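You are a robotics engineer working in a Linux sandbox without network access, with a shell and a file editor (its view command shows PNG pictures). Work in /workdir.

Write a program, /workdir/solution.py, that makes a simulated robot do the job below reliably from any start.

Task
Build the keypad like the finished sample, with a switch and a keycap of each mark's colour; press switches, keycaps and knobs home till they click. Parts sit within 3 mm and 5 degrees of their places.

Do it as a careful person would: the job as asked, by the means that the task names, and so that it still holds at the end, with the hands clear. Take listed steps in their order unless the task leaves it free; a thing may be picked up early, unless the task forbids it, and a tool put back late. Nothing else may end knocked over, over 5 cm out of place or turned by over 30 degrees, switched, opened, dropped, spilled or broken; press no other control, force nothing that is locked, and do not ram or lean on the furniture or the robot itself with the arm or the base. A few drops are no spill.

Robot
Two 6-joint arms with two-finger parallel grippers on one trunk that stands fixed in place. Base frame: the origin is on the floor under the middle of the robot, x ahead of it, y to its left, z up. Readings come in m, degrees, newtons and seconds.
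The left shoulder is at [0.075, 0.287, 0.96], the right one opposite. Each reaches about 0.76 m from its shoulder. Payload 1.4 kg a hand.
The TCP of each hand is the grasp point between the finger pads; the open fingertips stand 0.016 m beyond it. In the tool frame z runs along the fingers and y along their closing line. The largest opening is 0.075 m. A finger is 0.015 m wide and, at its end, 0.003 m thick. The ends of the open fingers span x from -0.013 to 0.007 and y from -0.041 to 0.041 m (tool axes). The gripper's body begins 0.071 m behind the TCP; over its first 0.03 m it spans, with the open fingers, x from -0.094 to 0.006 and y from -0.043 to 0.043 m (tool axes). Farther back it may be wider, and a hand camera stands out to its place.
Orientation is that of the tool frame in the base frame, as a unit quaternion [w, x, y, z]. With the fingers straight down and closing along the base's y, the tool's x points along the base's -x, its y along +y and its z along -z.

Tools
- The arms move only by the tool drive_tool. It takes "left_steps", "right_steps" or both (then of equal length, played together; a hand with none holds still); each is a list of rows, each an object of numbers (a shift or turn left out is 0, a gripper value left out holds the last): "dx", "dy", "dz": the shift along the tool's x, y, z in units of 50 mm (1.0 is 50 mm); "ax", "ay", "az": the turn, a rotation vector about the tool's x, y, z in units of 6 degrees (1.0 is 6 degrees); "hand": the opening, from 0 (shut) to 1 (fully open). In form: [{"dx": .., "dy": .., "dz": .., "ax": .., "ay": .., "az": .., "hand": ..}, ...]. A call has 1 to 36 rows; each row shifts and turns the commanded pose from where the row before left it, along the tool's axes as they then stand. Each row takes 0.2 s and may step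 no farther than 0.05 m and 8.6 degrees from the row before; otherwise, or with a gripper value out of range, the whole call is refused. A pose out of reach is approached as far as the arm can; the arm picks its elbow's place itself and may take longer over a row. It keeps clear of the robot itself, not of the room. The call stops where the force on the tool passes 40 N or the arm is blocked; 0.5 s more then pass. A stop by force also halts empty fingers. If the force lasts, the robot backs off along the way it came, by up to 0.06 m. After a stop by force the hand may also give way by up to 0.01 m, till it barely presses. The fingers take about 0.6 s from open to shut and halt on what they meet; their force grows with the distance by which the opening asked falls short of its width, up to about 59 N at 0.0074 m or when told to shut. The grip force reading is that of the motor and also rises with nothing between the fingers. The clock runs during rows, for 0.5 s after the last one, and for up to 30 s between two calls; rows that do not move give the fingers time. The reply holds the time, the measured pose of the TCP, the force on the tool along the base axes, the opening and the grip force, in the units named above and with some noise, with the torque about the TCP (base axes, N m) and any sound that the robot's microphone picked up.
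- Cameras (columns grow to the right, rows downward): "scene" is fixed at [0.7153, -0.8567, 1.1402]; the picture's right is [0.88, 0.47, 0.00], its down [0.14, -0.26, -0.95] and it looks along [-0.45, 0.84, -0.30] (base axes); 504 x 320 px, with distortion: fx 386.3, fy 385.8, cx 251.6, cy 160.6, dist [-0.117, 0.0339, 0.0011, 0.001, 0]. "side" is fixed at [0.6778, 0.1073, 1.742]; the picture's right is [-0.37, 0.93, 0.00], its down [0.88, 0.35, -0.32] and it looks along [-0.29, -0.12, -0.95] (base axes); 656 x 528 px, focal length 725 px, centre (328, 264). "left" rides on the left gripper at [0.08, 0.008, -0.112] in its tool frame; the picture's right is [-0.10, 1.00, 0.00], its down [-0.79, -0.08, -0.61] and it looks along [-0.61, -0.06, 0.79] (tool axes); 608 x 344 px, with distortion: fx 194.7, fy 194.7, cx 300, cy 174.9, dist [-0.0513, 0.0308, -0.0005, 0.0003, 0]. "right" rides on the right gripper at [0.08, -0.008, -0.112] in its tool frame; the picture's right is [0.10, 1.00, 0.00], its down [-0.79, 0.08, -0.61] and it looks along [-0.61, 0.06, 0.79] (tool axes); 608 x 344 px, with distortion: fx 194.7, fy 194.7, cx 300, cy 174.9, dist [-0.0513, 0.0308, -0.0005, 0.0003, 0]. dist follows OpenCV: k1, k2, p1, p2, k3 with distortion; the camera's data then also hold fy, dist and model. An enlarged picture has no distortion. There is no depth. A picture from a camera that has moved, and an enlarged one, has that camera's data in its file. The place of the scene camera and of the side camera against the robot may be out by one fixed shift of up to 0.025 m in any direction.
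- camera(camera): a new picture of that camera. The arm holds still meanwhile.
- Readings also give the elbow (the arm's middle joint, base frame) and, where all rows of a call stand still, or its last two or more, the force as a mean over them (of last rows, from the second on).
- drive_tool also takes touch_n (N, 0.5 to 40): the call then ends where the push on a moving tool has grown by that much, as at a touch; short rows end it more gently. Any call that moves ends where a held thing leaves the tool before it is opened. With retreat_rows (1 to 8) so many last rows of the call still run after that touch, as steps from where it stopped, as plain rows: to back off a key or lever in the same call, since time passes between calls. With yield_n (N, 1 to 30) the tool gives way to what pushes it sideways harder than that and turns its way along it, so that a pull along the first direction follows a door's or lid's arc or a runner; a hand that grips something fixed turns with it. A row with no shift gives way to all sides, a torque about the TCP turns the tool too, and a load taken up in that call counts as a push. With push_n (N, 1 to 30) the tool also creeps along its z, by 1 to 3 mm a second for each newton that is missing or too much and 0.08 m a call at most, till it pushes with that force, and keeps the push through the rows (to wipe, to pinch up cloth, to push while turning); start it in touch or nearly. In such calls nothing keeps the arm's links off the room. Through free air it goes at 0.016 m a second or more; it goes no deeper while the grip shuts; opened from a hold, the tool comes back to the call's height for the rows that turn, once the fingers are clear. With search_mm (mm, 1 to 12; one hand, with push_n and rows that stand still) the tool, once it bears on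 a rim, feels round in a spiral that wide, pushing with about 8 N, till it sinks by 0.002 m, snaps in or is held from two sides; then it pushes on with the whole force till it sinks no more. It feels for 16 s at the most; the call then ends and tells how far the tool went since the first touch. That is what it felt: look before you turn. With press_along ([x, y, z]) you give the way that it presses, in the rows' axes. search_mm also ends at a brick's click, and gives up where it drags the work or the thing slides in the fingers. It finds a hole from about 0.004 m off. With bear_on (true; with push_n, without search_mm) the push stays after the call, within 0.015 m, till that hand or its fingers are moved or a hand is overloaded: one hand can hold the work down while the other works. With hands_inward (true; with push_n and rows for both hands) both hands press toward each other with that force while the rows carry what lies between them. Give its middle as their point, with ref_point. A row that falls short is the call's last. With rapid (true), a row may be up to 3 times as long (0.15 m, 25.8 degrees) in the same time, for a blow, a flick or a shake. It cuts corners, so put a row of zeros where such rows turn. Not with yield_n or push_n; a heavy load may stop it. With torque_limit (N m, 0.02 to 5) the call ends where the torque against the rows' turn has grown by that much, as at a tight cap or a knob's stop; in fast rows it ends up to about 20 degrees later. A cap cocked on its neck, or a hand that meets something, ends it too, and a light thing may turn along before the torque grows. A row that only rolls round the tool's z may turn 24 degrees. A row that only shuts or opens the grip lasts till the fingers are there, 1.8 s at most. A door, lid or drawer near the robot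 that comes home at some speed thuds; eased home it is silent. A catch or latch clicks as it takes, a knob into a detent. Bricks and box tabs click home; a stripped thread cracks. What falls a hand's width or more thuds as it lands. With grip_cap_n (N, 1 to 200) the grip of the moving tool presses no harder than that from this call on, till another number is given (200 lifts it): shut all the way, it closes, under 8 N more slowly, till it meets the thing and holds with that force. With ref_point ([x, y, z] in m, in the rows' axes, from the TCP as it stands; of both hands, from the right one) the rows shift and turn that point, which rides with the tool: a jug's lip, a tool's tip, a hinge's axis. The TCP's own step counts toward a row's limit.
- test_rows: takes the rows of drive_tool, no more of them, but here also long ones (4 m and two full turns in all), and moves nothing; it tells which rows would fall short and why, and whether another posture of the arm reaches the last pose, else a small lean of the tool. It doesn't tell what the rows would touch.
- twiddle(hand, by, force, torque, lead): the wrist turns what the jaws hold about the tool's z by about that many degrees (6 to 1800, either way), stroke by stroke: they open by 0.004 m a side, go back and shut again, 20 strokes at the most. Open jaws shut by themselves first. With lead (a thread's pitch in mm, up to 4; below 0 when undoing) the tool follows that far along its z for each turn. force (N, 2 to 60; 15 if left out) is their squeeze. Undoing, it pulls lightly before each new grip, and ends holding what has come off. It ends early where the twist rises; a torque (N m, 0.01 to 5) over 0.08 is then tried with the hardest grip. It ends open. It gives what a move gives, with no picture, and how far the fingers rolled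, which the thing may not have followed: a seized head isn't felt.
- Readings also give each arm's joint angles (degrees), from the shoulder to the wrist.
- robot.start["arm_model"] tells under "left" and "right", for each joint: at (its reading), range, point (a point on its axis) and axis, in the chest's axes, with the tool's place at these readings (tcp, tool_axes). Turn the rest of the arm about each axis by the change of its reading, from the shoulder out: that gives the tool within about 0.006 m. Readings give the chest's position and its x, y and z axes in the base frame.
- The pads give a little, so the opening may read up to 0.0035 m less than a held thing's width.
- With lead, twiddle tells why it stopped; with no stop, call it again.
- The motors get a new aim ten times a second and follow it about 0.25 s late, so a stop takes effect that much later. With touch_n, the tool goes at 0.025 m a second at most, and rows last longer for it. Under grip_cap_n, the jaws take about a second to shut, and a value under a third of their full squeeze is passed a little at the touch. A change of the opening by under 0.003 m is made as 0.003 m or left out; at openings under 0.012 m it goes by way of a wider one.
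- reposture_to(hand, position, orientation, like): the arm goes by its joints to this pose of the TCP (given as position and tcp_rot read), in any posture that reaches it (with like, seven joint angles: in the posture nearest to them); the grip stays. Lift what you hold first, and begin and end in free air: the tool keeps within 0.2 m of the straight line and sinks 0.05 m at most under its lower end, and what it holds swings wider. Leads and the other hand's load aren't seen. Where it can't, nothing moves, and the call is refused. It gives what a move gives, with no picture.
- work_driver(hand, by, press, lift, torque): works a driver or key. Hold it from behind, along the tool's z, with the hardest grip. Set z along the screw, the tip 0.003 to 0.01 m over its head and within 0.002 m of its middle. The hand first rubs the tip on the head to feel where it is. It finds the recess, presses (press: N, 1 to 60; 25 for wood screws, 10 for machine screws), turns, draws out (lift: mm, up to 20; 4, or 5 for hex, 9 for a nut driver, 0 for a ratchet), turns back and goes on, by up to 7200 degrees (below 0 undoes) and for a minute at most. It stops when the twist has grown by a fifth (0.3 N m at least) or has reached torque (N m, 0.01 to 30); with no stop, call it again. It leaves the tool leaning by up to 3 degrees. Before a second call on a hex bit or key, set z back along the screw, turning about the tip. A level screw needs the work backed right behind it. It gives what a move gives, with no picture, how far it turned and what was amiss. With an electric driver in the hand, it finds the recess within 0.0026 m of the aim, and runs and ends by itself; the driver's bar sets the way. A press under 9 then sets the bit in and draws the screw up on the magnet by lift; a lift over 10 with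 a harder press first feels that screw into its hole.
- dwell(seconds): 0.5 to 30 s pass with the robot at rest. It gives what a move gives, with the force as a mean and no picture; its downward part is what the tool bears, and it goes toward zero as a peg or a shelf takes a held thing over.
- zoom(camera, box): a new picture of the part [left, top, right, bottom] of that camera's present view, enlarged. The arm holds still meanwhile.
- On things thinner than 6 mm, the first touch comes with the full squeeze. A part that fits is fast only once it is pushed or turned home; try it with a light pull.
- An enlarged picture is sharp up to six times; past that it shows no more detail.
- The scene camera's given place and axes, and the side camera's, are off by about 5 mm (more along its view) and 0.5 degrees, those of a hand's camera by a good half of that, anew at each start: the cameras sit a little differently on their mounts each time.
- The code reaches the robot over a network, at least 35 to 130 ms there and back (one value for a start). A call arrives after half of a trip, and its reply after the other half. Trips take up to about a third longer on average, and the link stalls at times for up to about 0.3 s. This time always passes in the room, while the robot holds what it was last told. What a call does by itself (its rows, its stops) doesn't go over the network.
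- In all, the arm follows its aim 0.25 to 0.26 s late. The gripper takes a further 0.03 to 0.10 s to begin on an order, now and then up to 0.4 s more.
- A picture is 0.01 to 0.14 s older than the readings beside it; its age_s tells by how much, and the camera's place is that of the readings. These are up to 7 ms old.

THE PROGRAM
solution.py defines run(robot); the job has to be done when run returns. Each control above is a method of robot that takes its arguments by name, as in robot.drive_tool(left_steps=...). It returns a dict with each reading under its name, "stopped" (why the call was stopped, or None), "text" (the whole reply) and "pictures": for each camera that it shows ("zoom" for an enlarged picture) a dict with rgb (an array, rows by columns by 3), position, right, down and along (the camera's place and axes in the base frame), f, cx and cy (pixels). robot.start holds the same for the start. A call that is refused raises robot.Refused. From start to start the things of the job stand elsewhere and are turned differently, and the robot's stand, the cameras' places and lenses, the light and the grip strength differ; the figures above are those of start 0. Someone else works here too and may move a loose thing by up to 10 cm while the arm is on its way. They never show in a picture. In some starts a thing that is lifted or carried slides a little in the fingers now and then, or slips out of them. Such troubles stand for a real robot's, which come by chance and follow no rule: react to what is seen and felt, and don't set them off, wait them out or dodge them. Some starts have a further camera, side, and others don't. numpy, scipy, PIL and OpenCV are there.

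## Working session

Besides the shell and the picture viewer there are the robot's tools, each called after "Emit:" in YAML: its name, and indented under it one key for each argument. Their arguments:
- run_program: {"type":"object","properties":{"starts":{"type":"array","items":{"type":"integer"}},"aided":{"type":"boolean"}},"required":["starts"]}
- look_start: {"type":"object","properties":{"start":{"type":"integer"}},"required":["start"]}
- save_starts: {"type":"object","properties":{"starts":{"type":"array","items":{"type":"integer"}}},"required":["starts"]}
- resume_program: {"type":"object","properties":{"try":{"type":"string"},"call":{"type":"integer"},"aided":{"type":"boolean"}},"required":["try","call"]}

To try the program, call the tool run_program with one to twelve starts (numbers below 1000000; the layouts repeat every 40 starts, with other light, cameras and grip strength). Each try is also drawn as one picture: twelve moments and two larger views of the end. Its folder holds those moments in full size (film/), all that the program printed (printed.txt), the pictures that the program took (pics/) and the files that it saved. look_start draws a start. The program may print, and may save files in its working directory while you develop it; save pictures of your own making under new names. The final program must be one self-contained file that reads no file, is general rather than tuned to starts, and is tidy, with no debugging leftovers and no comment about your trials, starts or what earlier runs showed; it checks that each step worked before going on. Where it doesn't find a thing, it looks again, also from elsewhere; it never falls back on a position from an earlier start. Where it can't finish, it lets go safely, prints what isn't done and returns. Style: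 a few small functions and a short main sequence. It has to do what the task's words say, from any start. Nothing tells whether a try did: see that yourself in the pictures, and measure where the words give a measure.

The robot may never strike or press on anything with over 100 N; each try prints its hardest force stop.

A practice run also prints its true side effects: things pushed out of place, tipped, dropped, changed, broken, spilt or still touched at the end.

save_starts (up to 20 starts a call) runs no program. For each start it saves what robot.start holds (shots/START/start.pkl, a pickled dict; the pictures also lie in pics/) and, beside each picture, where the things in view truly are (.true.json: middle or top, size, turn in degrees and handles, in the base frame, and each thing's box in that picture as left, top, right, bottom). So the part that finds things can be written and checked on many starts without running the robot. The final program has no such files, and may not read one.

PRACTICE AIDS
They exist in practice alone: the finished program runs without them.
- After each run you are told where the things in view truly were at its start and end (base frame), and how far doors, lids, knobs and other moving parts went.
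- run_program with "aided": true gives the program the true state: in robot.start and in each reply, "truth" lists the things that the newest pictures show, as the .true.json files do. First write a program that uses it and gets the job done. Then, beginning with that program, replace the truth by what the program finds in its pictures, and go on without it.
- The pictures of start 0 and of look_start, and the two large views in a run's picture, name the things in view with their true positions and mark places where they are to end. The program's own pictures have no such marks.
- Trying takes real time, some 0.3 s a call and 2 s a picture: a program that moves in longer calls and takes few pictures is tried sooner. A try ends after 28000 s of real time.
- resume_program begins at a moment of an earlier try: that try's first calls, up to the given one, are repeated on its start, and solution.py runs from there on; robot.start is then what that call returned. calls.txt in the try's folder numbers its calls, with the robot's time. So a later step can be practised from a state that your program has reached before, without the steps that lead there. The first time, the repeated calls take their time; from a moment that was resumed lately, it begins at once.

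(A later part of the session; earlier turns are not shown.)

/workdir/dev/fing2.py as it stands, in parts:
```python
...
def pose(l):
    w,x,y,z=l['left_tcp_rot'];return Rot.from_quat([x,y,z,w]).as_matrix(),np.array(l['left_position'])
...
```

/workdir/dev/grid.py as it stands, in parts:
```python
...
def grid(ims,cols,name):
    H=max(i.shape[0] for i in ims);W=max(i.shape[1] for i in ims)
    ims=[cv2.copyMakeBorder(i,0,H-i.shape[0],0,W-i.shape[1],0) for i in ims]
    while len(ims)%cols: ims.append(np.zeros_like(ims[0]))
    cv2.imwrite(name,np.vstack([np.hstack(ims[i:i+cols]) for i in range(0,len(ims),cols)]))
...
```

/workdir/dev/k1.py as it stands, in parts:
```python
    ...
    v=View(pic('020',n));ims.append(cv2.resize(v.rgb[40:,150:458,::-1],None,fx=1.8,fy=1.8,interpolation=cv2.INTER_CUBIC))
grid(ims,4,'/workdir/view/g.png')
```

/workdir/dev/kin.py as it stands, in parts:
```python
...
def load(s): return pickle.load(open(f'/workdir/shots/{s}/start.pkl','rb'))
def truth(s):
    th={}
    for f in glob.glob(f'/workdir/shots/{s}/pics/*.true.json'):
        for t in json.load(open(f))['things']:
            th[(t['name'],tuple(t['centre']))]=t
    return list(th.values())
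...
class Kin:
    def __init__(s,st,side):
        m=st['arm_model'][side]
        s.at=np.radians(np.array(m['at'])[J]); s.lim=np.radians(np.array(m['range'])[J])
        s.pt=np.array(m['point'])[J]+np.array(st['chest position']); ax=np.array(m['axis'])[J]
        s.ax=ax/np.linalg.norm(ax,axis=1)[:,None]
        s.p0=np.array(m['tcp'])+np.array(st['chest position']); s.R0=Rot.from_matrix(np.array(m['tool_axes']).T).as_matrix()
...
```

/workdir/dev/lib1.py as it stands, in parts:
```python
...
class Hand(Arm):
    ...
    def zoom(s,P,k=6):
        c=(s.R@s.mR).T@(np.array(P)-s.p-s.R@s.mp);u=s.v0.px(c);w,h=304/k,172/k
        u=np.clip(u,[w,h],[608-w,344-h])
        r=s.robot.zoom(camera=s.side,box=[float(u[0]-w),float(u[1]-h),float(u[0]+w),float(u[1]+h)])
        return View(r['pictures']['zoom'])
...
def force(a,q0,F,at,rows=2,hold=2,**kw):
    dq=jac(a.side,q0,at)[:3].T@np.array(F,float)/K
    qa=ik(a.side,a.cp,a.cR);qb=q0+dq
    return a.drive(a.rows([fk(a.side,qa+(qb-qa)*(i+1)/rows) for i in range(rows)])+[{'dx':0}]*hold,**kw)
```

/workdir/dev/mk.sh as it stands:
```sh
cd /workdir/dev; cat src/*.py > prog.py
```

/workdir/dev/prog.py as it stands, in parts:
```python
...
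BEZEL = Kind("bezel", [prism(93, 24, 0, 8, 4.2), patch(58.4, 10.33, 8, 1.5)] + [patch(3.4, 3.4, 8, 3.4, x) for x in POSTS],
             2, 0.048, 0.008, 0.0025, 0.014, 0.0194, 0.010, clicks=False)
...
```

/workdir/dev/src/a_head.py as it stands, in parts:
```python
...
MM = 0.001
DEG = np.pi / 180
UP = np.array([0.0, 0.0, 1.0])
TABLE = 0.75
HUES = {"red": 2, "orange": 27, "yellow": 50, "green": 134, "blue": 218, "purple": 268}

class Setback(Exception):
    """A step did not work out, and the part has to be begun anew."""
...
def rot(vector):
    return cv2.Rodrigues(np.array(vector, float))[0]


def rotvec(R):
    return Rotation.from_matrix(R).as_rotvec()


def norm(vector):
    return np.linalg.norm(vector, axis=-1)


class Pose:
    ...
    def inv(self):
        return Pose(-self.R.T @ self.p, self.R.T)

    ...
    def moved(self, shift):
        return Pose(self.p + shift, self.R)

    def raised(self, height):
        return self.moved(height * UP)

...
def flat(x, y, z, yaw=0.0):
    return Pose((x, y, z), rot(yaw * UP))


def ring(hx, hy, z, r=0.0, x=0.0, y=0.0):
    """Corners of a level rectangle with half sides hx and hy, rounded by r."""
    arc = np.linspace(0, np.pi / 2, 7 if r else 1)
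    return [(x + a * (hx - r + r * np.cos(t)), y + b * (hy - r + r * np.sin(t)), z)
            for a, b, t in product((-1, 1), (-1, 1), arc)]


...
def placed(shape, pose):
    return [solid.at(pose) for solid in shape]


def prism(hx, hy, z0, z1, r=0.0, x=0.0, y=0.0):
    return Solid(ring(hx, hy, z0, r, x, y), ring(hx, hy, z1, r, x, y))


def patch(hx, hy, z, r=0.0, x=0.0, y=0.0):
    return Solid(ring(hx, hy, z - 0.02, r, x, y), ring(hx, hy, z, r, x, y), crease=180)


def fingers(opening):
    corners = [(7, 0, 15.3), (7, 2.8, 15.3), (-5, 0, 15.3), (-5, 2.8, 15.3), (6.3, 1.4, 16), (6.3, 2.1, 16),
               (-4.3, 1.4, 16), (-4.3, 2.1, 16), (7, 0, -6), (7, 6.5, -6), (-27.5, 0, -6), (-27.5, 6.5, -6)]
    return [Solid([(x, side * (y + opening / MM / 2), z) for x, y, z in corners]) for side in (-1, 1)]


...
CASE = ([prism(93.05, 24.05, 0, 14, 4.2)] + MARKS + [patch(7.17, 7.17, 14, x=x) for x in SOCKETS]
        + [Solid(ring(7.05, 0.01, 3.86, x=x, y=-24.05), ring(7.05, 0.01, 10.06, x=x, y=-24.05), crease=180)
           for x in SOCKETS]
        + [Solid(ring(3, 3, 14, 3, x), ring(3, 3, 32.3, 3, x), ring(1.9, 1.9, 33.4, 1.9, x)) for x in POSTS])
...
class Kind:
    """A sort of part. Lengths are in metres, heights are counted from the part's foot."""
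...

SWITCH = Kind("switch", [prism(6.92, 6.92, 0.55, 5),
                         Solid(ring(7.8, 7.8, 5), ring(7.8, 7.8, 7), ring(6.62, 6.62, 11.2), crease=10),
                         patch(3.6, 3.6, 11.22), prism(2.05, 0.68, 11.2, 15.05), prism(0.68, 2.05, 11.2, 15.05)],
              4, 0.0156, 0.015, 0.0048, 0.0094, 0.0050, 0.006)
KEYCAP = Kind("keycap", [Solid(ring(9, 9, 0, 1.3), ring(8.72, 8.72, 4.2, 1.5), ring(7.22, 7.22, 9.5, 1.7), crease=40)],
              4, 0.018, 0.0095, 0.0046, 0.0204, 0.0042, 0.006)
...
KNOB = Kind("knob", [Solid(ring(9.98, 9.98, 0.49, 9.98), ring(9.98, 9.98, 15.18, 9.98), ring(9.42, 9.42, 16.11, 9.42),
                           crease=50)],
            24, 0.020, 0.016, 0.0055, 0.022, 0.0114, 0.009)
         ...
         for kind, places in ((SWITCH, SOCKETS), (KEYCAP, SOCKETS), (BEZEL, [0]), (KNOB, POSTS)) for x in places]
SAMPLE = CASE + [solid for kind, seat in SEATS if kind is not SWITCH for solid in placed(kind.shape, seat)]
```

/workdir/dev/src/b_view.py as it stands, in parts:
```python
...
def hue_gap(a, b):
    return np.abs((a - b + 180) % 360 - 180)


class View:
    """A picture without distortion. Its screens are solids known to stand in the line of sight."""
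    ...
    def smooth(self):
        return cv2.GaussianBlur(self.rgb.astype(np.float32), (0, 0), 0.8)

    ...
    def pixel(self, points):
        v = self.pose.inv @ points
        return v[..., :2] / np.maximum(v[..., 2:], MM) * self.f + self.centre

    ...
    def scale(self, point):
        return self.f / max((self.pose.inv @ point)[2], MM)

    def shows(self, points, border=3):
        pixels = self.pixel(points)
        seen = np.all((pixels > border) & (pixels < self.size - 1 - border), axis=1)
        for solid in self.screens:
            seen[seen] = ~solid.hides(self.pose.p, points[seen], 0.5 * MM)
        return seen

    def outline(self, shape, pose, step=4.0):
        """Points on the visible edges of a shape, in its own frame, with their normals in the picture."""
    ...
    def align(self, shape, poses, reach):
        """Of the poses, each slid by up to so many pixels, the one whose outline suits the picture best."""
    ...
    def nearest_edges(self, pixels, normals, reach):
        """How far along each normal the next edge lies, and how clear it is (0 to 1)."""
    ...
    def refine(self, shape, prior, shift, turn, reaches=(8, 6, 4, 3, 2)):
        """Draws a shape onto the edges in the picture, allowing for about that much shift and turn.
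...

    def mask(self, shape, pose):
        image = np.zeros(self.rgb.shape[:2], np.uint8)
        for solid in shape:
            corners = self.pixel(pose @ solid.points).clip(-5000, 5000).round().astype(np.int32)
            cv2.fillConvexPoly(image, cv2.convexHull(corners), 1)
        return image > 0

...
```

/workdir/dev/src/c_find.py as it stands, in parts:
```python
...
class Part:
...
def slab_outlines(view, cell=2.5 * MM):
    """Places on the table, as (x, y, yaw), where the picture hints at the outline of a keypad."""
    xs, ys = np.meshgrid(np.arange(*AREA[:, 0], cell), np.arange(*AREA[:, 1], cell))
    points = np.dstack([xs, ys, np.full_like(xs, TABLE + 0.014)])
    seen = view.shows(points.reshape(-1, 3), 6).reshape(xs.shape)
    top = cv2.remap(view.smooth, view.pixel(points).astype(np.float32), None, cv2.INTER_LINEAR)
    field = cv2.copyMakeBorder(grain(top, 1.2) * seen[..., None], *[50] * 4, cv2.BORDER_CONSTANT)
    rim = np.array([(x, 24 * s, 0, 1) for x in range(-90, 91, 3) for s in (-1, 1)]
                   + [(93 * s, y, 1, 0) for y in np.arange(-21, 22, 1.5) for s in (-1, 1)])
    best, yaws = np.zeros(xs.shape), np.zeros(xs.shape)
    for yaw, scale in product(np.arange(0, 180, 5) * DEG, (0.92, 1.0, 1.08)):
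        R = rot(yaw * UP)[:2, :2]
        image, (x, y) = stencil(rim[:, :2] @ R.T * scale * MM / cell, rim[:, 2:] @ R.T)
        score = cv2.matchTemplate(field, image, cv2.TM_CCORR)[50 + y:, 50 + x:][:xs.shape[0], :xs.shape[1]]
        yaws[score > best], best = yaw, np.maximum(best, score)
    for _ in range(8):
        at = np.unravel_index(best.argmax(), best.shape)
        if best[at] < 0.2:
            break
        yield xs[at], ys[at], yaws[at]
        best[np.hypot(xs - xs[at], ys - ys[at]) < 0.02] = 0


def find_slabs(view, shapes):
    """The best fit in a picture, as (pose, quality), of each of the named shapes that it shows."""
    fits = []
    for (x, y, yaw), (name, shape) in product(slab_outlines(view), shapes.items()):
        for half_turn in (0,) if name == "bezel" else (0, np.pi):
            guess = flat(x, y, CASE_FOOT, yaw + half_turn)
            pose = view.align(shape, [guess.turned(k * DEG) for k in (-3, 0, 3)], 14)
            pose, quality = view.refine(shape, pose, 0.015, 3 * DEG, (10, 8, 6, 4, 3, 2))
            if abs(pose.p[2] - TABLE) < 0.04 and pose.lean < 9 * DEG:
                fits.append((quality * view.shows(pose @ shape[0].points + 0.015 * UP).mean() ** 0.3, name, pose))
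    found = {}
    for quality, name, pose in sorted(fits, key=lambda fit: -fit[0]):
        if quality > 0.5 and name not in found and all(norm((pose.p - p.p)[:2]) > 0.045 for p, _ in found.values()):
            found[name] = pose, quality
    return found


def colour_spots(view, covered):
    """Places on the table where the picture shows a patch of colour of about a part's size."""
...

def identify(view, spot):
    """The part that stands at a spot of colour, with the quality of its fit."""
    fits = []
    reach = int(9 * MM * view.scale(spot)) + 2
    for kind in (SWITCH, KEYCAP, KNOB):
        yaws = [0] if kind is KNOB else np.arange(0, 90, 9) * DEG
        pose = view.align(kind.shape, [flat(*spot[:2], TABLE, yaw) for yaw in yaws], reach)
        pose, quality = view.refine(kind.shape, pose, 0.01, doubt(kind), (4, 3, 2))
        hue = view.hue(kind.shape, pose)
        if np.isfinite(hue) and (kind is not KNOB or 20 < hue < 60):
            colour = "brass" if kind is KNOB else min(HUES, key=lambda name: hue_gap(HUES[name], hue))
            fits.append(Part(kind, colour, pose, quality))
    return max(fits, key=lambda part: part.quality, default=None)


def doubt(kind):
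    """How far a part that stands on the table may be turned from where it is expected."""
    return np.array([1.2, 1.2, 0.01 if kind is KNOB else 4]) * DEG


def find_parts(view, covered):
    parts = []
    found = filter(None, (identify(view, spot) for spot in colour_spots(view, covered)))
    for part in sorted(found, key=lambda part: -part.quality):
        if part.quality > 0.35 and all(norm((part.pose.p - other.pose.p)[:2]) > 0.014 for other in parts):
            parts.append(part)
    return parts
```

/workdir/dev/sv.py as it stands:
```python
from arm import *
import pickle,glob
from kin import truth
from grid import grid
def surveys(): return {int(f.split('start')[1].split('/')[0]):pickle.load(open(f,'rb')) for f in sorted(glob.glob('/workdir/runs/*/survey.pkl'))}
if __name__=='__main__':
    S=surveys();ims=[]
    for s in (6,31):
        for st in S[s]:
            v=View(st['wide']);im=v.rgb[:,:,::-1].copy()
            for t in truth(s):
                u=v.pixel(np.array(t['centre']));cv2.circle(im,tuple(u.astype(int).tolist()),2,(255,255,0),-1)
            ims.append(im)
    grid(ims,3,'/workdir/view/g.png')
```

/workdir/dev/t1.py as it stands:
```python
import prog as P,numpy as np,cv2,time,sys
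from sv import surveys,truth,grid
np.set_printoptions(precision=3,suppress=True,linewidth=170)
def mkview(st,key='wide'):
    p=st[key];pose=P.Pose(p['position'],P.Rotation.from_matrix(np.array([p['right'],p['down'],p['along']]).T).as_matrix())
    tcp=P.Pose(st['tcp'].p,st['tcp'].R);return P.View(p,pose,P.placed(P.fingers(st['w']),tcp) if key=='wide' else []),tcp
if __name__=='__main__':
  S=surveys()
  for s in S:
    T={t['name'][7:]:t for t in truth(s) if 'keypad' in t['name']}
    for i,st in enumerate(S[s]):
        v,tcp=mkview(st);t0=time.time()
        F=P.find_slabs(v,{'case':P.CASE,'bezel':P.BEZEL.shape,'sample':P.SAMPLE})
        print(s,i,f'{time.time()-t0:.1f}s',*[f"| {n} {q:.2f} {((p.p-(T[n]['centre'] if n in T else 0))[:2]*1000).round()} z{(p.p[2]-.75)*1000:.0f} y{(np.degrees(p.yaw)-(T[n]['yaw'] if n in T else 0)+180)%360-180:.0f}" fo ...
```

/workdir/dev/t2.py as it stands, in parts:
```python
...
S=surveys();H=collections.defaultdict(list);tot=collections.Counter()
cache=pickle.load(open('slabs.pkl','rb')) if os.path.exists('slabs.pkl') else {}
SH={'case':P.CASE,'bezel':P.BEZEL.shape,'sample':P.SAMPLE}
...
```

```bash
cd /workdir/dev; cat > t3.py <<'E'
from t1 import *
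import pickle,collections
S=surveys();cache=pickle.load(open('slabs.pkl','rb'));SH={'case':P.CASE,'bezel':P.BEZEL.shape,'sample':P.SAMPLE}
R=[];ims=[]
for s in S:
    T=[t for t in truth(s) if 'keypad' not in t['name']]
    for i,st in enumerate(S[s]):
        v,tcp=mkview(st);cov=np.zeros(v.rgb.shape[:2],bool)
        for n,(p,Rr,q) in cache[s,i].items():
            if n!='bezel': cov|=v.mask(SH[n],P.Pose(p,Rr))
        for p in P.find_parts(v,cov):
            if p.kind is P.KNOB: continue
            same=[t for t in T if t['name'].startswith(p.colour)];d=lambda t:np.linalg.norm(p.pose.p[:2]-t['centre'][:2]);t=min(same,key=d)
            if d(t)>0.04: continue
            k=P.SWITCH;pose=v.align(k.shape,[P.flat(*p.pose.p[:2],p.pose.p[2],y) for y in np.arange(0,90,9)*P.DEG],6);pose,q=v.refine(k.shape,pose,.01,P.doubt(k),(4,3,2))
            pts,n=v.outline(k.shape[2:3],pose,1.5)
            if len(pts)<4: continue
            off,cl=v.nearest_edges(v.pixel(pose@pts),n,2);f1=np.mean(cl*(abs(off)<1.2))
            top=p.kind.height*1000 if p.kind is P.KEYCAP else 11.2
            m=v.mask([P.patch(3.6,3.6,top)],p.pose);ring=v.mask([P.patch(6.3,6.3,top)],p.pose)&~m
            val=v.smooth.max(2);chroma=val-v.smooth.min(2)
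            if m.sum()<3 or ring.sum()<3: continue
            f2=np.percentile(val[m],20)/np.percentile(val[ring],60);f3=np.percentile(chroma[m],20)/np.percentile(chroma[ring],60)
            R.append(('switch' in t['name'],f1,f2,f3,v.scale(p.pose.p)/1000,q-p.quality))
            u=v.pixel(p.pose@[0,0,.006]).astype(int).clip(24,np.array([583,319]));ims.append(cv2.resize(v.rgb[u[1]-24:u[1]+24,u[0]-24:u[0]+24,::-1],None,fx=2,fy=2))
R=np.array(R)
for c in (0,1): print(c,(R[:,0]==c).sum(),'\n',np.percentile(R[R[:,0]==c,1:],[0,3,10,50,90,97,100],axis=0).T.round(2))
o=np.argsort(R[:,2]);sel=[k for k in o if .5<R[k,2]<.95]
for k in sel: cv2.putText(ims[k],f'{int(R[k,0])} {R[k,2]:.2f}',(2,10),0,.4,(255,255,0))
grid([ims[k] for k in sel],14,'/workdir/view/g.png')
E
python3 t3.py
```

```text
0 73 
 [[ 0.    0.    0.    0.04  0.17  0.3   0.49]
 [ 0.41  0.97  0.99  1.    1.02  1.03  1.19]
 [ 0.09  0.58  0.8   1.    1.05  1.07  1.32]
 [ 0.81  0.87  0.91  1.09  1.54  1.65  1.76]
 [-0.69 -0.64 -0.6  -0.48 -0.29 -0.22  0.04]]
1 94 
 [[ 0.49  0.7   0.76  0.92  0.98  0.99  0.99]
 [ 0.31  0.37  0.4   0.56  0.69  0.73  0.76]
 [ 0.08  0.22  0.27  0.54  0.84  0.95  1.06]
 [ 0.9   0.92  0.94  1.08  1.54  1.75  1.82]
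 [-0.41 -0.26 -0.18 -0.04  0.02  0.05  0.12]]
```

View /workdir/view/g.png

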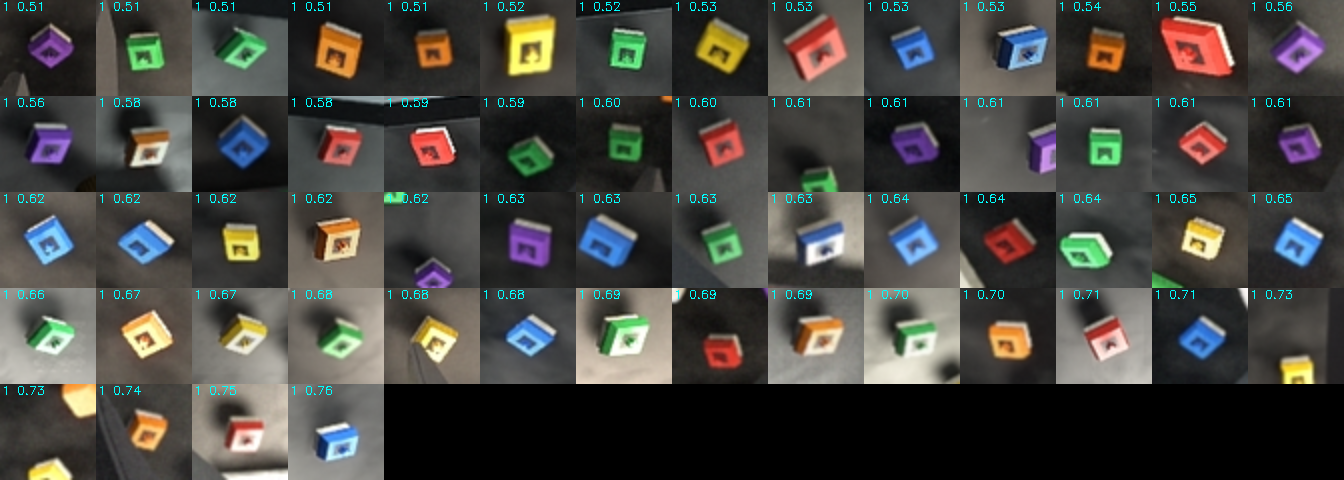

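```bash
cd /workdir/dev; python3 - <<'E'
from kin import *
print({(tuple(np.round(load(s)['chest position'],3)),) for s in range(40)})
import re
s=open('src/a_head.py').read()
s=s.replace('"orange": 27, "yellow": 50, "green": 134, "blue": 218','"orange": 28, "yellow": 53, "green": 130, "blue": 216')
s=s.replace('''SWITCH = Kind("switch", [''','''WELL = patch(3.6, 3.6, 11.22)
SWITCH = Kind("switch", [''').replace("patch(3.6, 3.6, 11.22), prism(2.05","WELL, prism(2.05")
s=s.replace("SAMPLE = CASE","FRAME = ([prism(93, 6.83, 0, 8, y=y) for y in (-17.17, 17.17)] + [prism(17.3, 24, 0, 8, x=x) for x in (-75.7, 75.7)])\nSAMPLE = CASE")
open('src/a_head.py','w').write(s)
s=open('src/b_view.py').read()
s=s.replace('''    def mask(self''','''    def backing(self, shape, pose):
        """The share of a shape's outline that lies on an edge."""
        points, normals = self.outline(shape, pose, 1.5)
        if not len(points):
            return 0.0
        offset, clear = self.nearest_edges(self.pixel(pose @ points), normals, 2)
        return float(np.mean(clear * (np.abs(offset) < 1.2)))

    def mask(self''')
open('src/b_view.py','w').write(s)
s=open('src/c_find.py').read()
a=s.index('def identify');b=s.index('def find_parts')
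s=s[:a]+'''def doubt(kind):
    """How far a standing part may be turned from where it is expected, about its three axes."""
    return np.array([1.2, 1.2, 0.01 if kind is KNOB else 4]) * DEG


def identify(view, spot):
    """The part that stands at a spot of colour, if any. A switch is told by the well in its top."""
    fits = []
    for kind in (SWITCH, KEYCAP, KNOB):
        yaws = [0] if kind is KNOB else np.arange(0, 90, 9) * DEG
        reach = int(9 * MM * view.scale(spot)) + 2
        pose = view.align(kind.shape, [flat(*spot[:2], TABLE, yaw) for yaw in yaws], reach)
        pose, quality = view.refine(kind.shape, pose, 0.01, doubt(kind), (6, 4, 3, 2) if reach > 20 else (4, 3, 2))
        hue = view.hue(kind.shape, pose)
        if quality < 0.4 or np.isnan(hue) or kind is KNOB and not 28 < hue < 52:
            continue
        colour = "brass" if kind is KNOB else min(HUES, key=lambda name: hue_gap(HUES[name], hue))
        part = Part(kind, colour, pose, quality * min(1.0, view.scale(spot) / 2500) ** 0.5)
        if kind is not SWITCH:
            fits.append(part)
        elif view.backing([WELL], pose) > 0.55:
            return part
    return max(fits, key=lambda part: part.quality, default=None)


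def find_parts(view, covered):
    parts = []
    found = filter(None, (identify(view, spot) for spot in colour_spots(view, covered)))
    for part in sorted(found, key=lambda part: -part.quality):
        if all(apart(part.pose, other.pose) > 0.014 for other in parts):
            parts.append(part)
    return parts


def apart(a, b):
    return norm((a.p - b.p)[:2])


'''
s=s.replace("norm((pose.p - p.p)[:2]) > 0.045 for p, _","apart(pose, other) > 0.045 for other, _")
s=s.replace('''            if abs(pose.p[2] - TABLE) < 0.04 and pose.lean < 9 * DEG:''','''            if abs(pose.p[2] - TABLE) < 0.04 and pose.lean < 9 * DEG and (name == "bezel") != coloured(view, pose):''')
s=s.replace('''def find_slabs(''','''def coloured(view, pose):
    """Whether several colours show within the outline of a keypad."""
    hues = view.hues[view.mask([prism(58, 24, 0, 20)], pose)]
    shown = [np.sum(hue_gap(hues, hue) < 12) > 12 * (view.scale(pose.p) * MM) ** 2 for hue in HUES.values()]
    return sum(shown) >= 4


def find_slabs(''')
s=s.replace('''    seen = view.shows(points.reshape(-1, 3), 6).reshape(xs.shape)
''','''    seen = view.shows(points.reshape(-1, 3), 6).reshape(xs.shape)
    x, y, w, h = cv2.boundingRect(seen.astype(np.uint8))
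    xs, ys, points, seen = (a[y:y + max(h, 1), x:x + max(w, 1)] for a in (xs, ys, points, seen))
''')
open('src/c_find.py','w').write(s)
E
cat > src/d_arm.py <<'E'
# ---------------------------------------------------------------- the arms

BASES = {"left": np.array([0.06, 0.3, 0.96]), "right": np.array([0.06, -0.3, 0.96])}
STIFFNESS = np.array([80, 80, 80, 10, 10, 10.0])
TIP = np.array([6.3, 0, 15.7]) * MM
FULL_OPENING = 0.075


def tool(heading, tilt):
    """The hand's axes with the fingers down, then swung by tilt towards the heading."""
    return rot(heading * UP) @ rot([0, -tilt, 0]) @ np.diag([-1.0, 1, -1])


def joints_for(side, pose):
    wrist = pose @ [-0.044, 0, -0.1662] - BASES[side]
    swing = np.arctan2(wrist[1], wrist[0])
    R = rot(-swing * UP) @ pose.R
    yaw, pitch = np.arcsin(np.clip(R[1, 2], -1, 1)), np.arctan2(-R[2, 2], R[0, 2])
    across = (rot([0, pitch, 0]) @ rot(yaw * UP)).T @ R[:, 1]
    out, up = np.hypot(*wrist[:2]) - 0.02 - 0.074 * np.cos(pitch), wrist[2] + 0.074 * np.sin(pitch)
    upper, fore, span = 0.264, np.hypot(0.245, 0.06), np.hypot(out, up)
    shoulder = np.pi / 2 - np.arctan2(up, out) - corner_angle(upper, span, fore)
    elbow = np.pi - corner_angle(upper, fore, span) + np.arctan2(0.06, 0.245)
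    roll = np.arctan2(across[2], across[1])
    return np.array([swing, shoulder, elbow, pitch - shoulder - elbow + np.pi / 2, yaw, roll])


def corner_angle(a, b, opposite):
    return np.arccos(np.clip((a * a + b * b - opposite * opposite) / (2 * a * b), -1, 1))


def pose_for(side, q):
    pose = Pose(BASES[side])
    for turn, link in (([0, 0, q[0]], [0.02, 0, 0]), ([0, q[1], 0], [0, 0, 0.264]),
                       ([0, q[2] - np.pi / 2, 0], [0.245, 0, 0.06]), ([0, q[3], 0], [0.074, 0, 0]),
                       ([0, 0, q[4]], [0, 0, 0]), ([q[5], 0, 0], [0.1662, 0, -0.044])):
        pose = pose @ Pose(R=rot(turn)) @ Pose(link)
    return pose @ Pose(R=rot([0, np.pi / 2, 0]))


class Arm:
    """One arm. aim is the commanded pose, tcp the one that is read, hand the best guess at the true one."""

    def __init__(self, robot, side):
        self.robot, self.side = robot, side
        self.skew, self.lag = Pose(), np.array([0, 0, -4 * MM, 0, 0, 0])
        self.holding, self.held, self.clicks, self.parked = None, None, 0, False
        self.read(robot.start)
        self.aim = self.tcp
        self.lens = picture = robot.start["pictures"][side]
        axes = Rotation.from_matrix(np.array([picture["right"], picture["down"], picture["along"]]).T)
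        self.mount = self.tcp.inv @ Pose(picture["position"], axes.as_matrix())

    def read(self, reply):
        w, x, y, z = reply[self.side + "_tcp_rot"]
        self.tcp = Pose(reply[self.side + "_position"], Rotation.from_quat([x, y, z, w]).as_matrix())
        self.opening = reply[self.side + "_width"]
        self.clicks += any(word in str(reply.get("heard")) for word in ("snap", "click"))

    @property
    def hand(self):
        return self.tcp @ self.skew

    def send(self, rows):
        reply = self.robot.drive_tool(**{self.side + "_steps": rows})
        self.read(reply)
        self.parked = False
        if reply["stopped"]:
            self.aim = self.tcp
        return not reply["stopped"]

    def drive(self, path, rest=1, opening=None):
        """Leads the aim through the poses. False if the arm was stopped on the way."""
        rows = []
        for pose in path:
            origin, step = self.aim, self.aim.inv @ pose
            n = int(max(norm(step.p) / 0.045, norm(rotvec(step.R)) / 0.14)) + 1
            for k in np.arange(1, n + 1) / n:
                goal = origin @ Pose(step.p * k, rot(rotvec(step.R) * k))
                row, self.aim = self.aim.inv @ goal, goal
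                values = np.r_[row.p / 0.05, rotvec(row.R) / (6 * DEG)].tolist()
                rows.append(dict(zip(("dx", "dy", "dz", "ax", "ay", "az"), values)))
        rows += [{"dx": 0.0} for _ in range(rest)]
        if opening is not None:
            rows[0]["hand"] = min(1.0, opening / FULL_OPENING)
        finished = all(self.send(rows[k:k + 36]) for k in range(0, len(rows), 36))
        if self.holding and self.opening < 0.6 * self.holding.kind.width:
            self.holding = None
            raise Setback("it slipped out of the fingers")
        return finished

    def grip(self, opening):
        self.send([{"hand": min(1.0, opening / FULL_OPENING)}])

    def lift(self, height, pace=0.012):
        n = int(abs(height) / pace) + 1
        return self.drive([self.aim.raised(height * k / n) for k in range(1, n + 1)])

    def rise(self, level=TABLE + 0.085):
        if self.tcp.p[2] < level - 0.008:
            self.lift(level + 4 * MM - self.aim.p[2])

    def travel(self, hand, opening=None):
        """Rises clear of the things on the table, then swings the joints to a pose in free air."""
        goal = hand @ self.skew.inv
        for _ in range(3):
            self.rise(min(TABLE + 0.085, goal.p[2]) if apart(goal, self.tcp) < 0.03 else TABLE + 0.085)
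            start, end = joints_for(self.side, self.aim), joints_for(self.side, goal)
            n = int(max(np.abs(end - start).max() / 0.09, norm(goal.p - self.aim.p) / 0.03)) + 1
            floors = np.linspace(self.aim.p[2], goal.p[2], n + 1)[1:]
            path = [pose_for(self.side, q) for q in np.linspace(start, end, n + 1)[1:]]
            if self.drive([pose.raised(max(0, z - pose.p[2])) for pose, z in zip(path, floors)], 2, opening):
                return
        raise Setback("the arm is blocked")

    def approach(self, hand):
        """Comes down on a pose, always by the same loop, so that the joints lag by the same amount."""
        goal = hand @ self.skew.inv
        end = Pose(goal.p + self.lag[:3], rot(self.lag[3:]) @ goal.R)
        sideways = rot(joints_for(self.side, end)[0] * UP)[:, 1]
        loop = ((10, 26), (10, 26), (4, 25), (0, 22), (0, 17), (0, 12), (0, 8), (0, 4), (0, 0))
        out = [self.aim.raised(h) for h in (0.012, 0.024)] if self.aim.p[2] < end.p[2] + 0.02 else []
        self.drive(out + [end.moved((side * sideways + up * UP) * MM) for side, up in loop])

    def learn(self, gain, touching=False):
        """Takes note of how far the last approach ended from its aim."""
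        lag = np.r_[self.aim.p - self.tcp.p, rotvec(self.aim.R @ self.tcp.R.T)]
        self.lag += gain * (lag - self.lag) * ([1, 1, 0, 0, 0, 0] if touching else 1)

    def yielding(self, force):
        """How far the joints give when the fingertips bear on something with a force."""
        q = joints_for(self.side, self.tcp)
        here = pose_for(self.side, q) @ TIP
        return np.array([(pose_for(self.side, q + d) @ TIP - here) @ force / 1e-6 for d in np.eye(6) * 1e-6]) / STIFFNESS

    def press(self, newtons, rub=0.0):
        """Presses straight down on what the hand touches, circling by rub, and lets off again."""
        start, q, give = self.aim, joints_for(self.side, self.aim), self.yielding(-newtons * UP)
        give *= min(1.0, 0.14 / norm(pose_for(self.side, q + give).p - self.tcp.p))
        ramp = [pose_for(self.side, q + give * k) for k in (0.15, 0.3, 0.45, 0.6, 0.75, 0.9, 1)]
        circle = [ramp[-1].moved(rot(k * UP)[:, 0] * rub) for k in range(13 if rub else 2)]
        if not self.drive(ramp + circle + ramp[::-2] + [start], rest=0):
            self.aim = self.tcp

    def look(self, point, zoom):
        camera = self.hand @ self.mount
        whole = View(self.lens, camera)
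        half = whole.size / zoom / 2
        middle = np.clip(whole.pixel(point), half, whole.size - half)
        reply = self.robot.zoom(camera=self.side, box=np.r_[middle - half, middle + half].tolist())
        if self.side + "_position" in reply:
            self.read(reply)
        return View(reply["pictures"]["zoom"], self.hand @ self.mount, placed(fingers(self.opening), self.hand))

    def level(self, pose):
        """Corrects the hand's tilt so that a thing seen at a pose lies level. Returns the correction."""
        fix = Pose(self.tcp.p, rot(np.cross(pose.R[:, 2], UP))) @ Pose(-self.tcp.p)
        self.skew = Pose(R=self.tcp.R.T @ fix.R @ self.hand.R)
        return fix

    def find_fingers(self):
        """Where the camera sees the fingers in the hand's frame, and how well."""
        view, shape = self.look(self.hand @ [0, 0, 0.008], 6), fingers(self.opening)
        view.screens = []
        pose, quality = view.refine(shape, view.align(shape, [self.hand], 60), 0.004, 0.05 * DEG, (12, 8, 6, 4, 3, 2))
        return self.hand.inv @ pose.p, quality


E
sh mk.sh; cat > t4.py <<'E'
from t1 import *
S=surveys()
for s in S:
  for side in('left','right'):
    o=[]
    for st in S[s]:
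        if st['side']!=side: continue
        v,tcp=mkview(st,'fing');sh=P.fingers(st['w'])
        p,q=v.refine(sh,v.align(sh,[tcp],60),0.004,0.05*P.DEG,(12,8,6,4,3,2));o.append(f'{((tcp.inv@p.p)*1000).round(1)} {q:.2f}')
    print(s,side,*o)
E
python3 t4.py; rm slabs.pkl; python3 t2.py
```

```text
{((np.float64(-0.0), np.float64(-0.0), np.float64(0.96)),)}
11 left [ 0.4 -1.5  0.8] 0.21 [ 0.6 -1.8  0.5] 0.18 [ 0.3 -1.7  0.5] 0.20 [-0.6  0.3  1.9] 0.25
11 right [-1.7  0.5 -3.4] 0.46 [-1.8  0.6 -3.4] 0.42
14 left [-1.5 -0.6  0.5] 0.40 [-2.2 -0.9  0.6] 0.34 [-1.7 -0.8 -0.2] 0.36 [-1.6 -0.8  0.6] 0.30
14 right [-1.3 -1.7  1.2] 0.20 [-1.1 -1.5  0.9] 0.25
2 left [ 0.6 -0.5  1.5] 0.34 [ 0.8 -0.6  1.5] 0.25 [ 0.7 -0.7  1.5] 0.33 [ 0.8 -0.4  0.9] 0.26
2 right [-0.4 -1.6  3.1] 0.31 [-0.5 -1.4  3.2] 0.34
3 left [ 0.1 -1.8 -1.2] 0.31 [ 0.  -1.9 -1.2] 0.31 [ 0.5 -2.1 -1.9] 0.32 [ 0.3 -1.8 -1.7] 0.33
3 right [-1.7 -1.2 -3.9] 0.39 [-1.3 -1.2 -4. ] 0.37
31 left [1.8 1.4 1.9] 0.22 [1.6 1.7 1.7] 0.26 [1.7 1.3 1.7] 0.25 [1.7 2.  2.3] 0.26
31 right [-1.7 -0.7  2.3] 0.28 [-1.9 -0.8  2.3] 0.38
6 left [-3.1  1.6  1.7] 0.26 [-3.3  1.8  2.1] 0.33 [-3.3  1.3  2.7] 0.36 [-3.2  1.7  1.9] 0.31
6 right [-1.3  0.1  1.7] 0.26 [ 1.2 -0.  -4. ] 0.36
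11 missed [] 
  2 red keycap 0.36 [0.574 0.114 0.756] hue 1 near blue switch 53
  2 blue keycap 0.32 [0.572 0.081 0.754] hue 216 near blue switch 55
  2 yellow switch 0.27 [0.577 0.067 0.751] hue 59 near blue switch 66
  3 green keycap 0.51 [0.468 0.334 0.748] hue 125 near green switch 18
14 missed [] 
  5 yellow keycap 0.45 [0.607 0.178 0.755] hue 50 near purple switch 157
  5 brass knob 0.43 [0.607 0.106 0.754] hue 38 near yellow switch 101
  5 purple keycap 0.38 [0.606 0.156 0.756] hue 271 near purple switch 146
2 missed [] 
  0 blue switch 0.29 [0.466 0.037 0.75 ] hue 218 near blue keycap 3
  1 orange keycap 0.42 [0.527 0.167 0.746] hue 24 near green switch 106
  1 yellow keycap 0.39 [0.565 0.15  0.746] hue 46 near brass knob 120
  1 purple keycap 0.39 [0.546 0.158 0.745] hue 267 near orange keycap 125
  1 blue keycap 0.38 [0.583 0.141 0.747] hue 220 near brass knob 111
  1 red keycap 0.32 [0.614 0.129 0.741] hue 2 near brass knob 105
  1 red keycap 0.29 [0.598 0.133 0.75 ] hue 3 near brass knob 104
  5 brass knob 0.33 [0.595 0.063 0.75 ] hue 37 near brass knob 37
3 missed [] 
  0 green keycap 0.52 [0.386 0.308 0.745] hue 128 near green switch 16
  1 red keycap 0.35 [ 0.658 -0.148  0.755] hue 3 near red keycap 54
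  1 orange keycap 0.33 [ 0.647 -0.226  0.754] hue 27 near orange keycap 67
  2 purple switch 0.42 [0.611 0.045 0.749] hue 268 near purple switch 49
  3 green keycap 0.50 [0.447 0.132 0.754] hue 129 near green keycap 33
31 missed [] 
  0 blue keycap 0.52 [ 0.443 -0.136  0.745] hue 216 near blue keycap 37
  0 brass knob 0.37 [ 0.435 -0.203  0.746] hue 38 near brass knob 42
  1 green keycap 0.37 [ 0.623 -0.152  0.749] hue 134 near brass knob 13
  1 brass knob 0.37 [ 0.595 -0.112  0.743] hue 40 near brass knob 36
  1 yellow switch 0.30 [ 0.503 -0.148  0.751] hue 47 near red keycap 28
  5 brass knob 0.33 [0.614 0.164 0.754] hue 36 near yellow switch 125
6 missed [] 
  1 orange keycap 0.31 [ 0.597 -0.218  0.752] hue 39 near brass knob 28
Counter({'ok': 182, 'bad': 27, 't': 6.023639440536499})
purple [266.3  267.23 269.02 275.68 277.89]
qkeycap [0.24 0.46 0.57 0.69 0.73]
d [ 0.61  2.94  8.85 20.14 31.82]
yaw [-7.28 -2.67  1.22  4.77  8.77]
green [120.19 126.27 130.33 133.19 135.94]
qswitch [0.35 0.41 0.49 0.62 0.78]
brass [36.91 37.85 39.01 39.8  40.26]
qknob [0.29 0.38 0.51 0.64 0.75]
orange [23.95 25.75 28.91 34.   38.03]
blue [209.21 211.91 215.89 218.32 220.2 ]
red [2.19 2.89 3.37 5.69 7.74]
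yellow [46.51 46.77 49.6  55.47 56.92]
```

```bash
cd /workdir/dev; cat > dbg.py <<'E'
import cv2,numpy as np
def draw(view,shape,pose,k=1,im=None,col=(255,255,0),gamma=1):
    if im is None: im=cv2.resize((255*(view.rgb[:,:,::-1]/255.)**gamma).astype('u1'),None,fx=k,fy=k,interpolation=cv2.INTER_CUBIC)
    for a in view.pixel(pose@view.outline(shape,pose,6)[0]): cv2.circle(im,tuple(int(v) for v in((a+.5)*k-.5)*16),10,col,-1,cv2.LINE_AA,4)
    return im
E
cat > t4.py <<'E'
from t1 import *
from dbg import draw
S=surveys();ims=[]
for s,i in((6,4),(6,5),(11,0),(11,3),(11,4),(14,1)):
        st=S[s][i];v,tcp=mkview(st,'fing');sh=P.fingers(st['w'])
        p,q=v.refine(sh,v.align(sh,[tcp],60),0.004,0.05*P.DEG,(12,8,6,4,3,2));ims.append(draw(v,sh,p,gamma=.6))
grid(ims,3,'/workdir/view/g.png')
E
python3 t4.py
```

```text
(no output)
```

View /workdir/view/g.png

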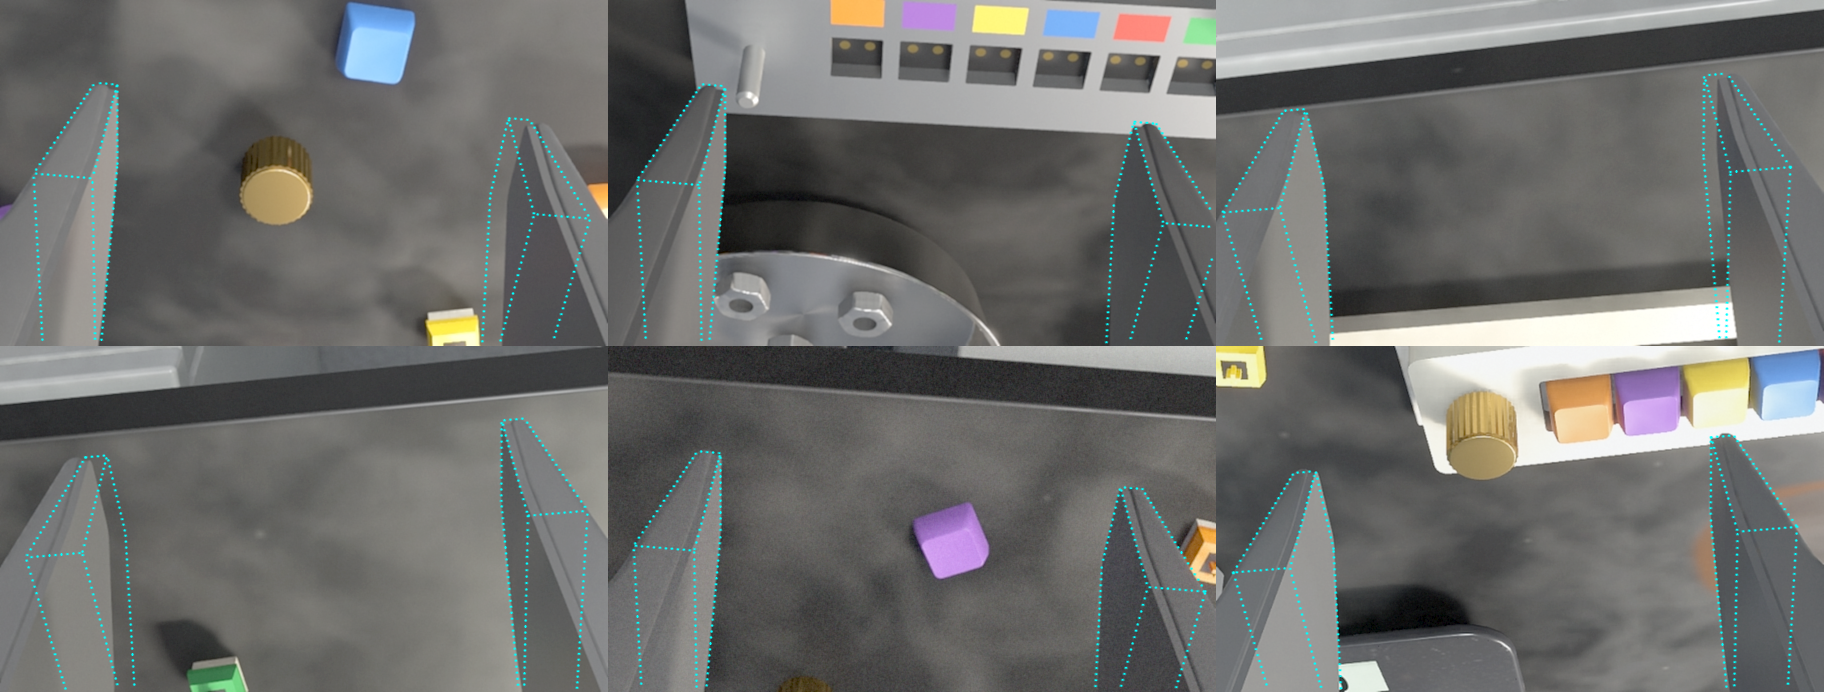

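```bash
cd /workdir/dev; python3 - <<'E'
s=open('src/a_head.py').read()
s=s.replace("for x, y, z in corners]) for side in (-1, 1)]","for x, y, z in corners], crease=180) for side in (-1, 1)]")
open('src/a_head.py','w').write(s)
s=open('src/d_arm.py').read()
s=s.replace('''        pose, quality = view.refine(shape, view.align(shape, [self.hand], 60), 0.004, 0.05 * DEG, (12, 8, 6, 4, 3, 2))
''','''        guesses = [self.hand.moved((self.hand.p - view.pose.p) * k) for k in np.linspace(-0.06, 0.06, 17)]
        pose, quality = view.refine(shape, view.align(shape, guesses, 60), 0.003, 0.05 * DEG, (4, 3, 2))
''')
open('src/d_arm.py','w').write(s)
E
sh mk.sh; cat > t4.py <<'E'
from t1 import *
S=surveys()
for s in S:
  for side in('left','right'):
    o=[]
    for st in S[s]:
        if st['side']!=side: continue
        v,tcp=mkview(st,'fing');sh=P.fingers(st['w'])
        p,q=v.refine(sh,v.align(sh,[tcp.moved((tcp.p-v.pose.p)*k) for k in np.linspace(-.06,.06,17)],60),0.003,0.05*P.DEG,(4,3,2));o.append(f'{((tcp.inv@p.p)*1000).round(1)} {q:.2f}')
    print(s,side,*o)
E
python3 t4.py
```

```text
11 left [ 2.9 -0.5 -4.2] 0.31 [ 2.8 -0.9 -4. ] 0.39 [ 2.9 -0.5 -4.6] 0.43 [ 2.7 -0.5 -4.6] 0.46
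11 right [-1.6  0.5 -3.7] 0.46 [-1.7  0.6 -3.6] 0.48
14 left [-1.5 -0.6  0.6] 0.46 [-2.3 -1.   0.7] 0.42 [-1.8 -0.8  0.2] 0.43 [-1.7 -0.8  0.7] 0.36
14 right [-2.7 -2.   3.3] 0.28 [-2.6 -1.8  3.3] 0.32
2 left [ 0.6 -0.4  1.6] 0.44 [ 0.9 -0.6  1.4] 0.31 [ 0.8 -0.6  1. ] 0.41 [ 0.9 -0.4  0.7] 0.39
2 right [-0.4 -1.6  2.7] 0.38 [-0.5 -1.4  3.1] 0.34
3 left [ 0.2 -1.8 -1.4] 0.35 [ 0.  -1.9 -1.2] 0.43 [ 0.3 -2.  -1.6] 0.37 [ 0.5 -1.8 -2.2] 0.42
3 right [-1.6 -1.2 -4. ] 0.42 [-1.3 -1.2 -3.9] 0.42
31 left [2.1 1.4 1.9] 0.23 [1.8 1.7 1.4] 0.33 [1.6 1.4 2. ] 0.37 [2.  1.9 1.8] 0.25
31 right [-1.8 -0.7  2.8] 0.34 [-1.9 -0.7  2.5] 0.44
6 left [-3.2  1.5  2.5] 0.35 [-3.4  1.9  2.7] 0.43 [-3.3  1.2  2.8] 0.41 [-3.1  1.6  1.7] 0.39
6 right [ 2.   0.8 -4.9] 0.45 [ 1.2 -0.1 -4.1] 0.46
```

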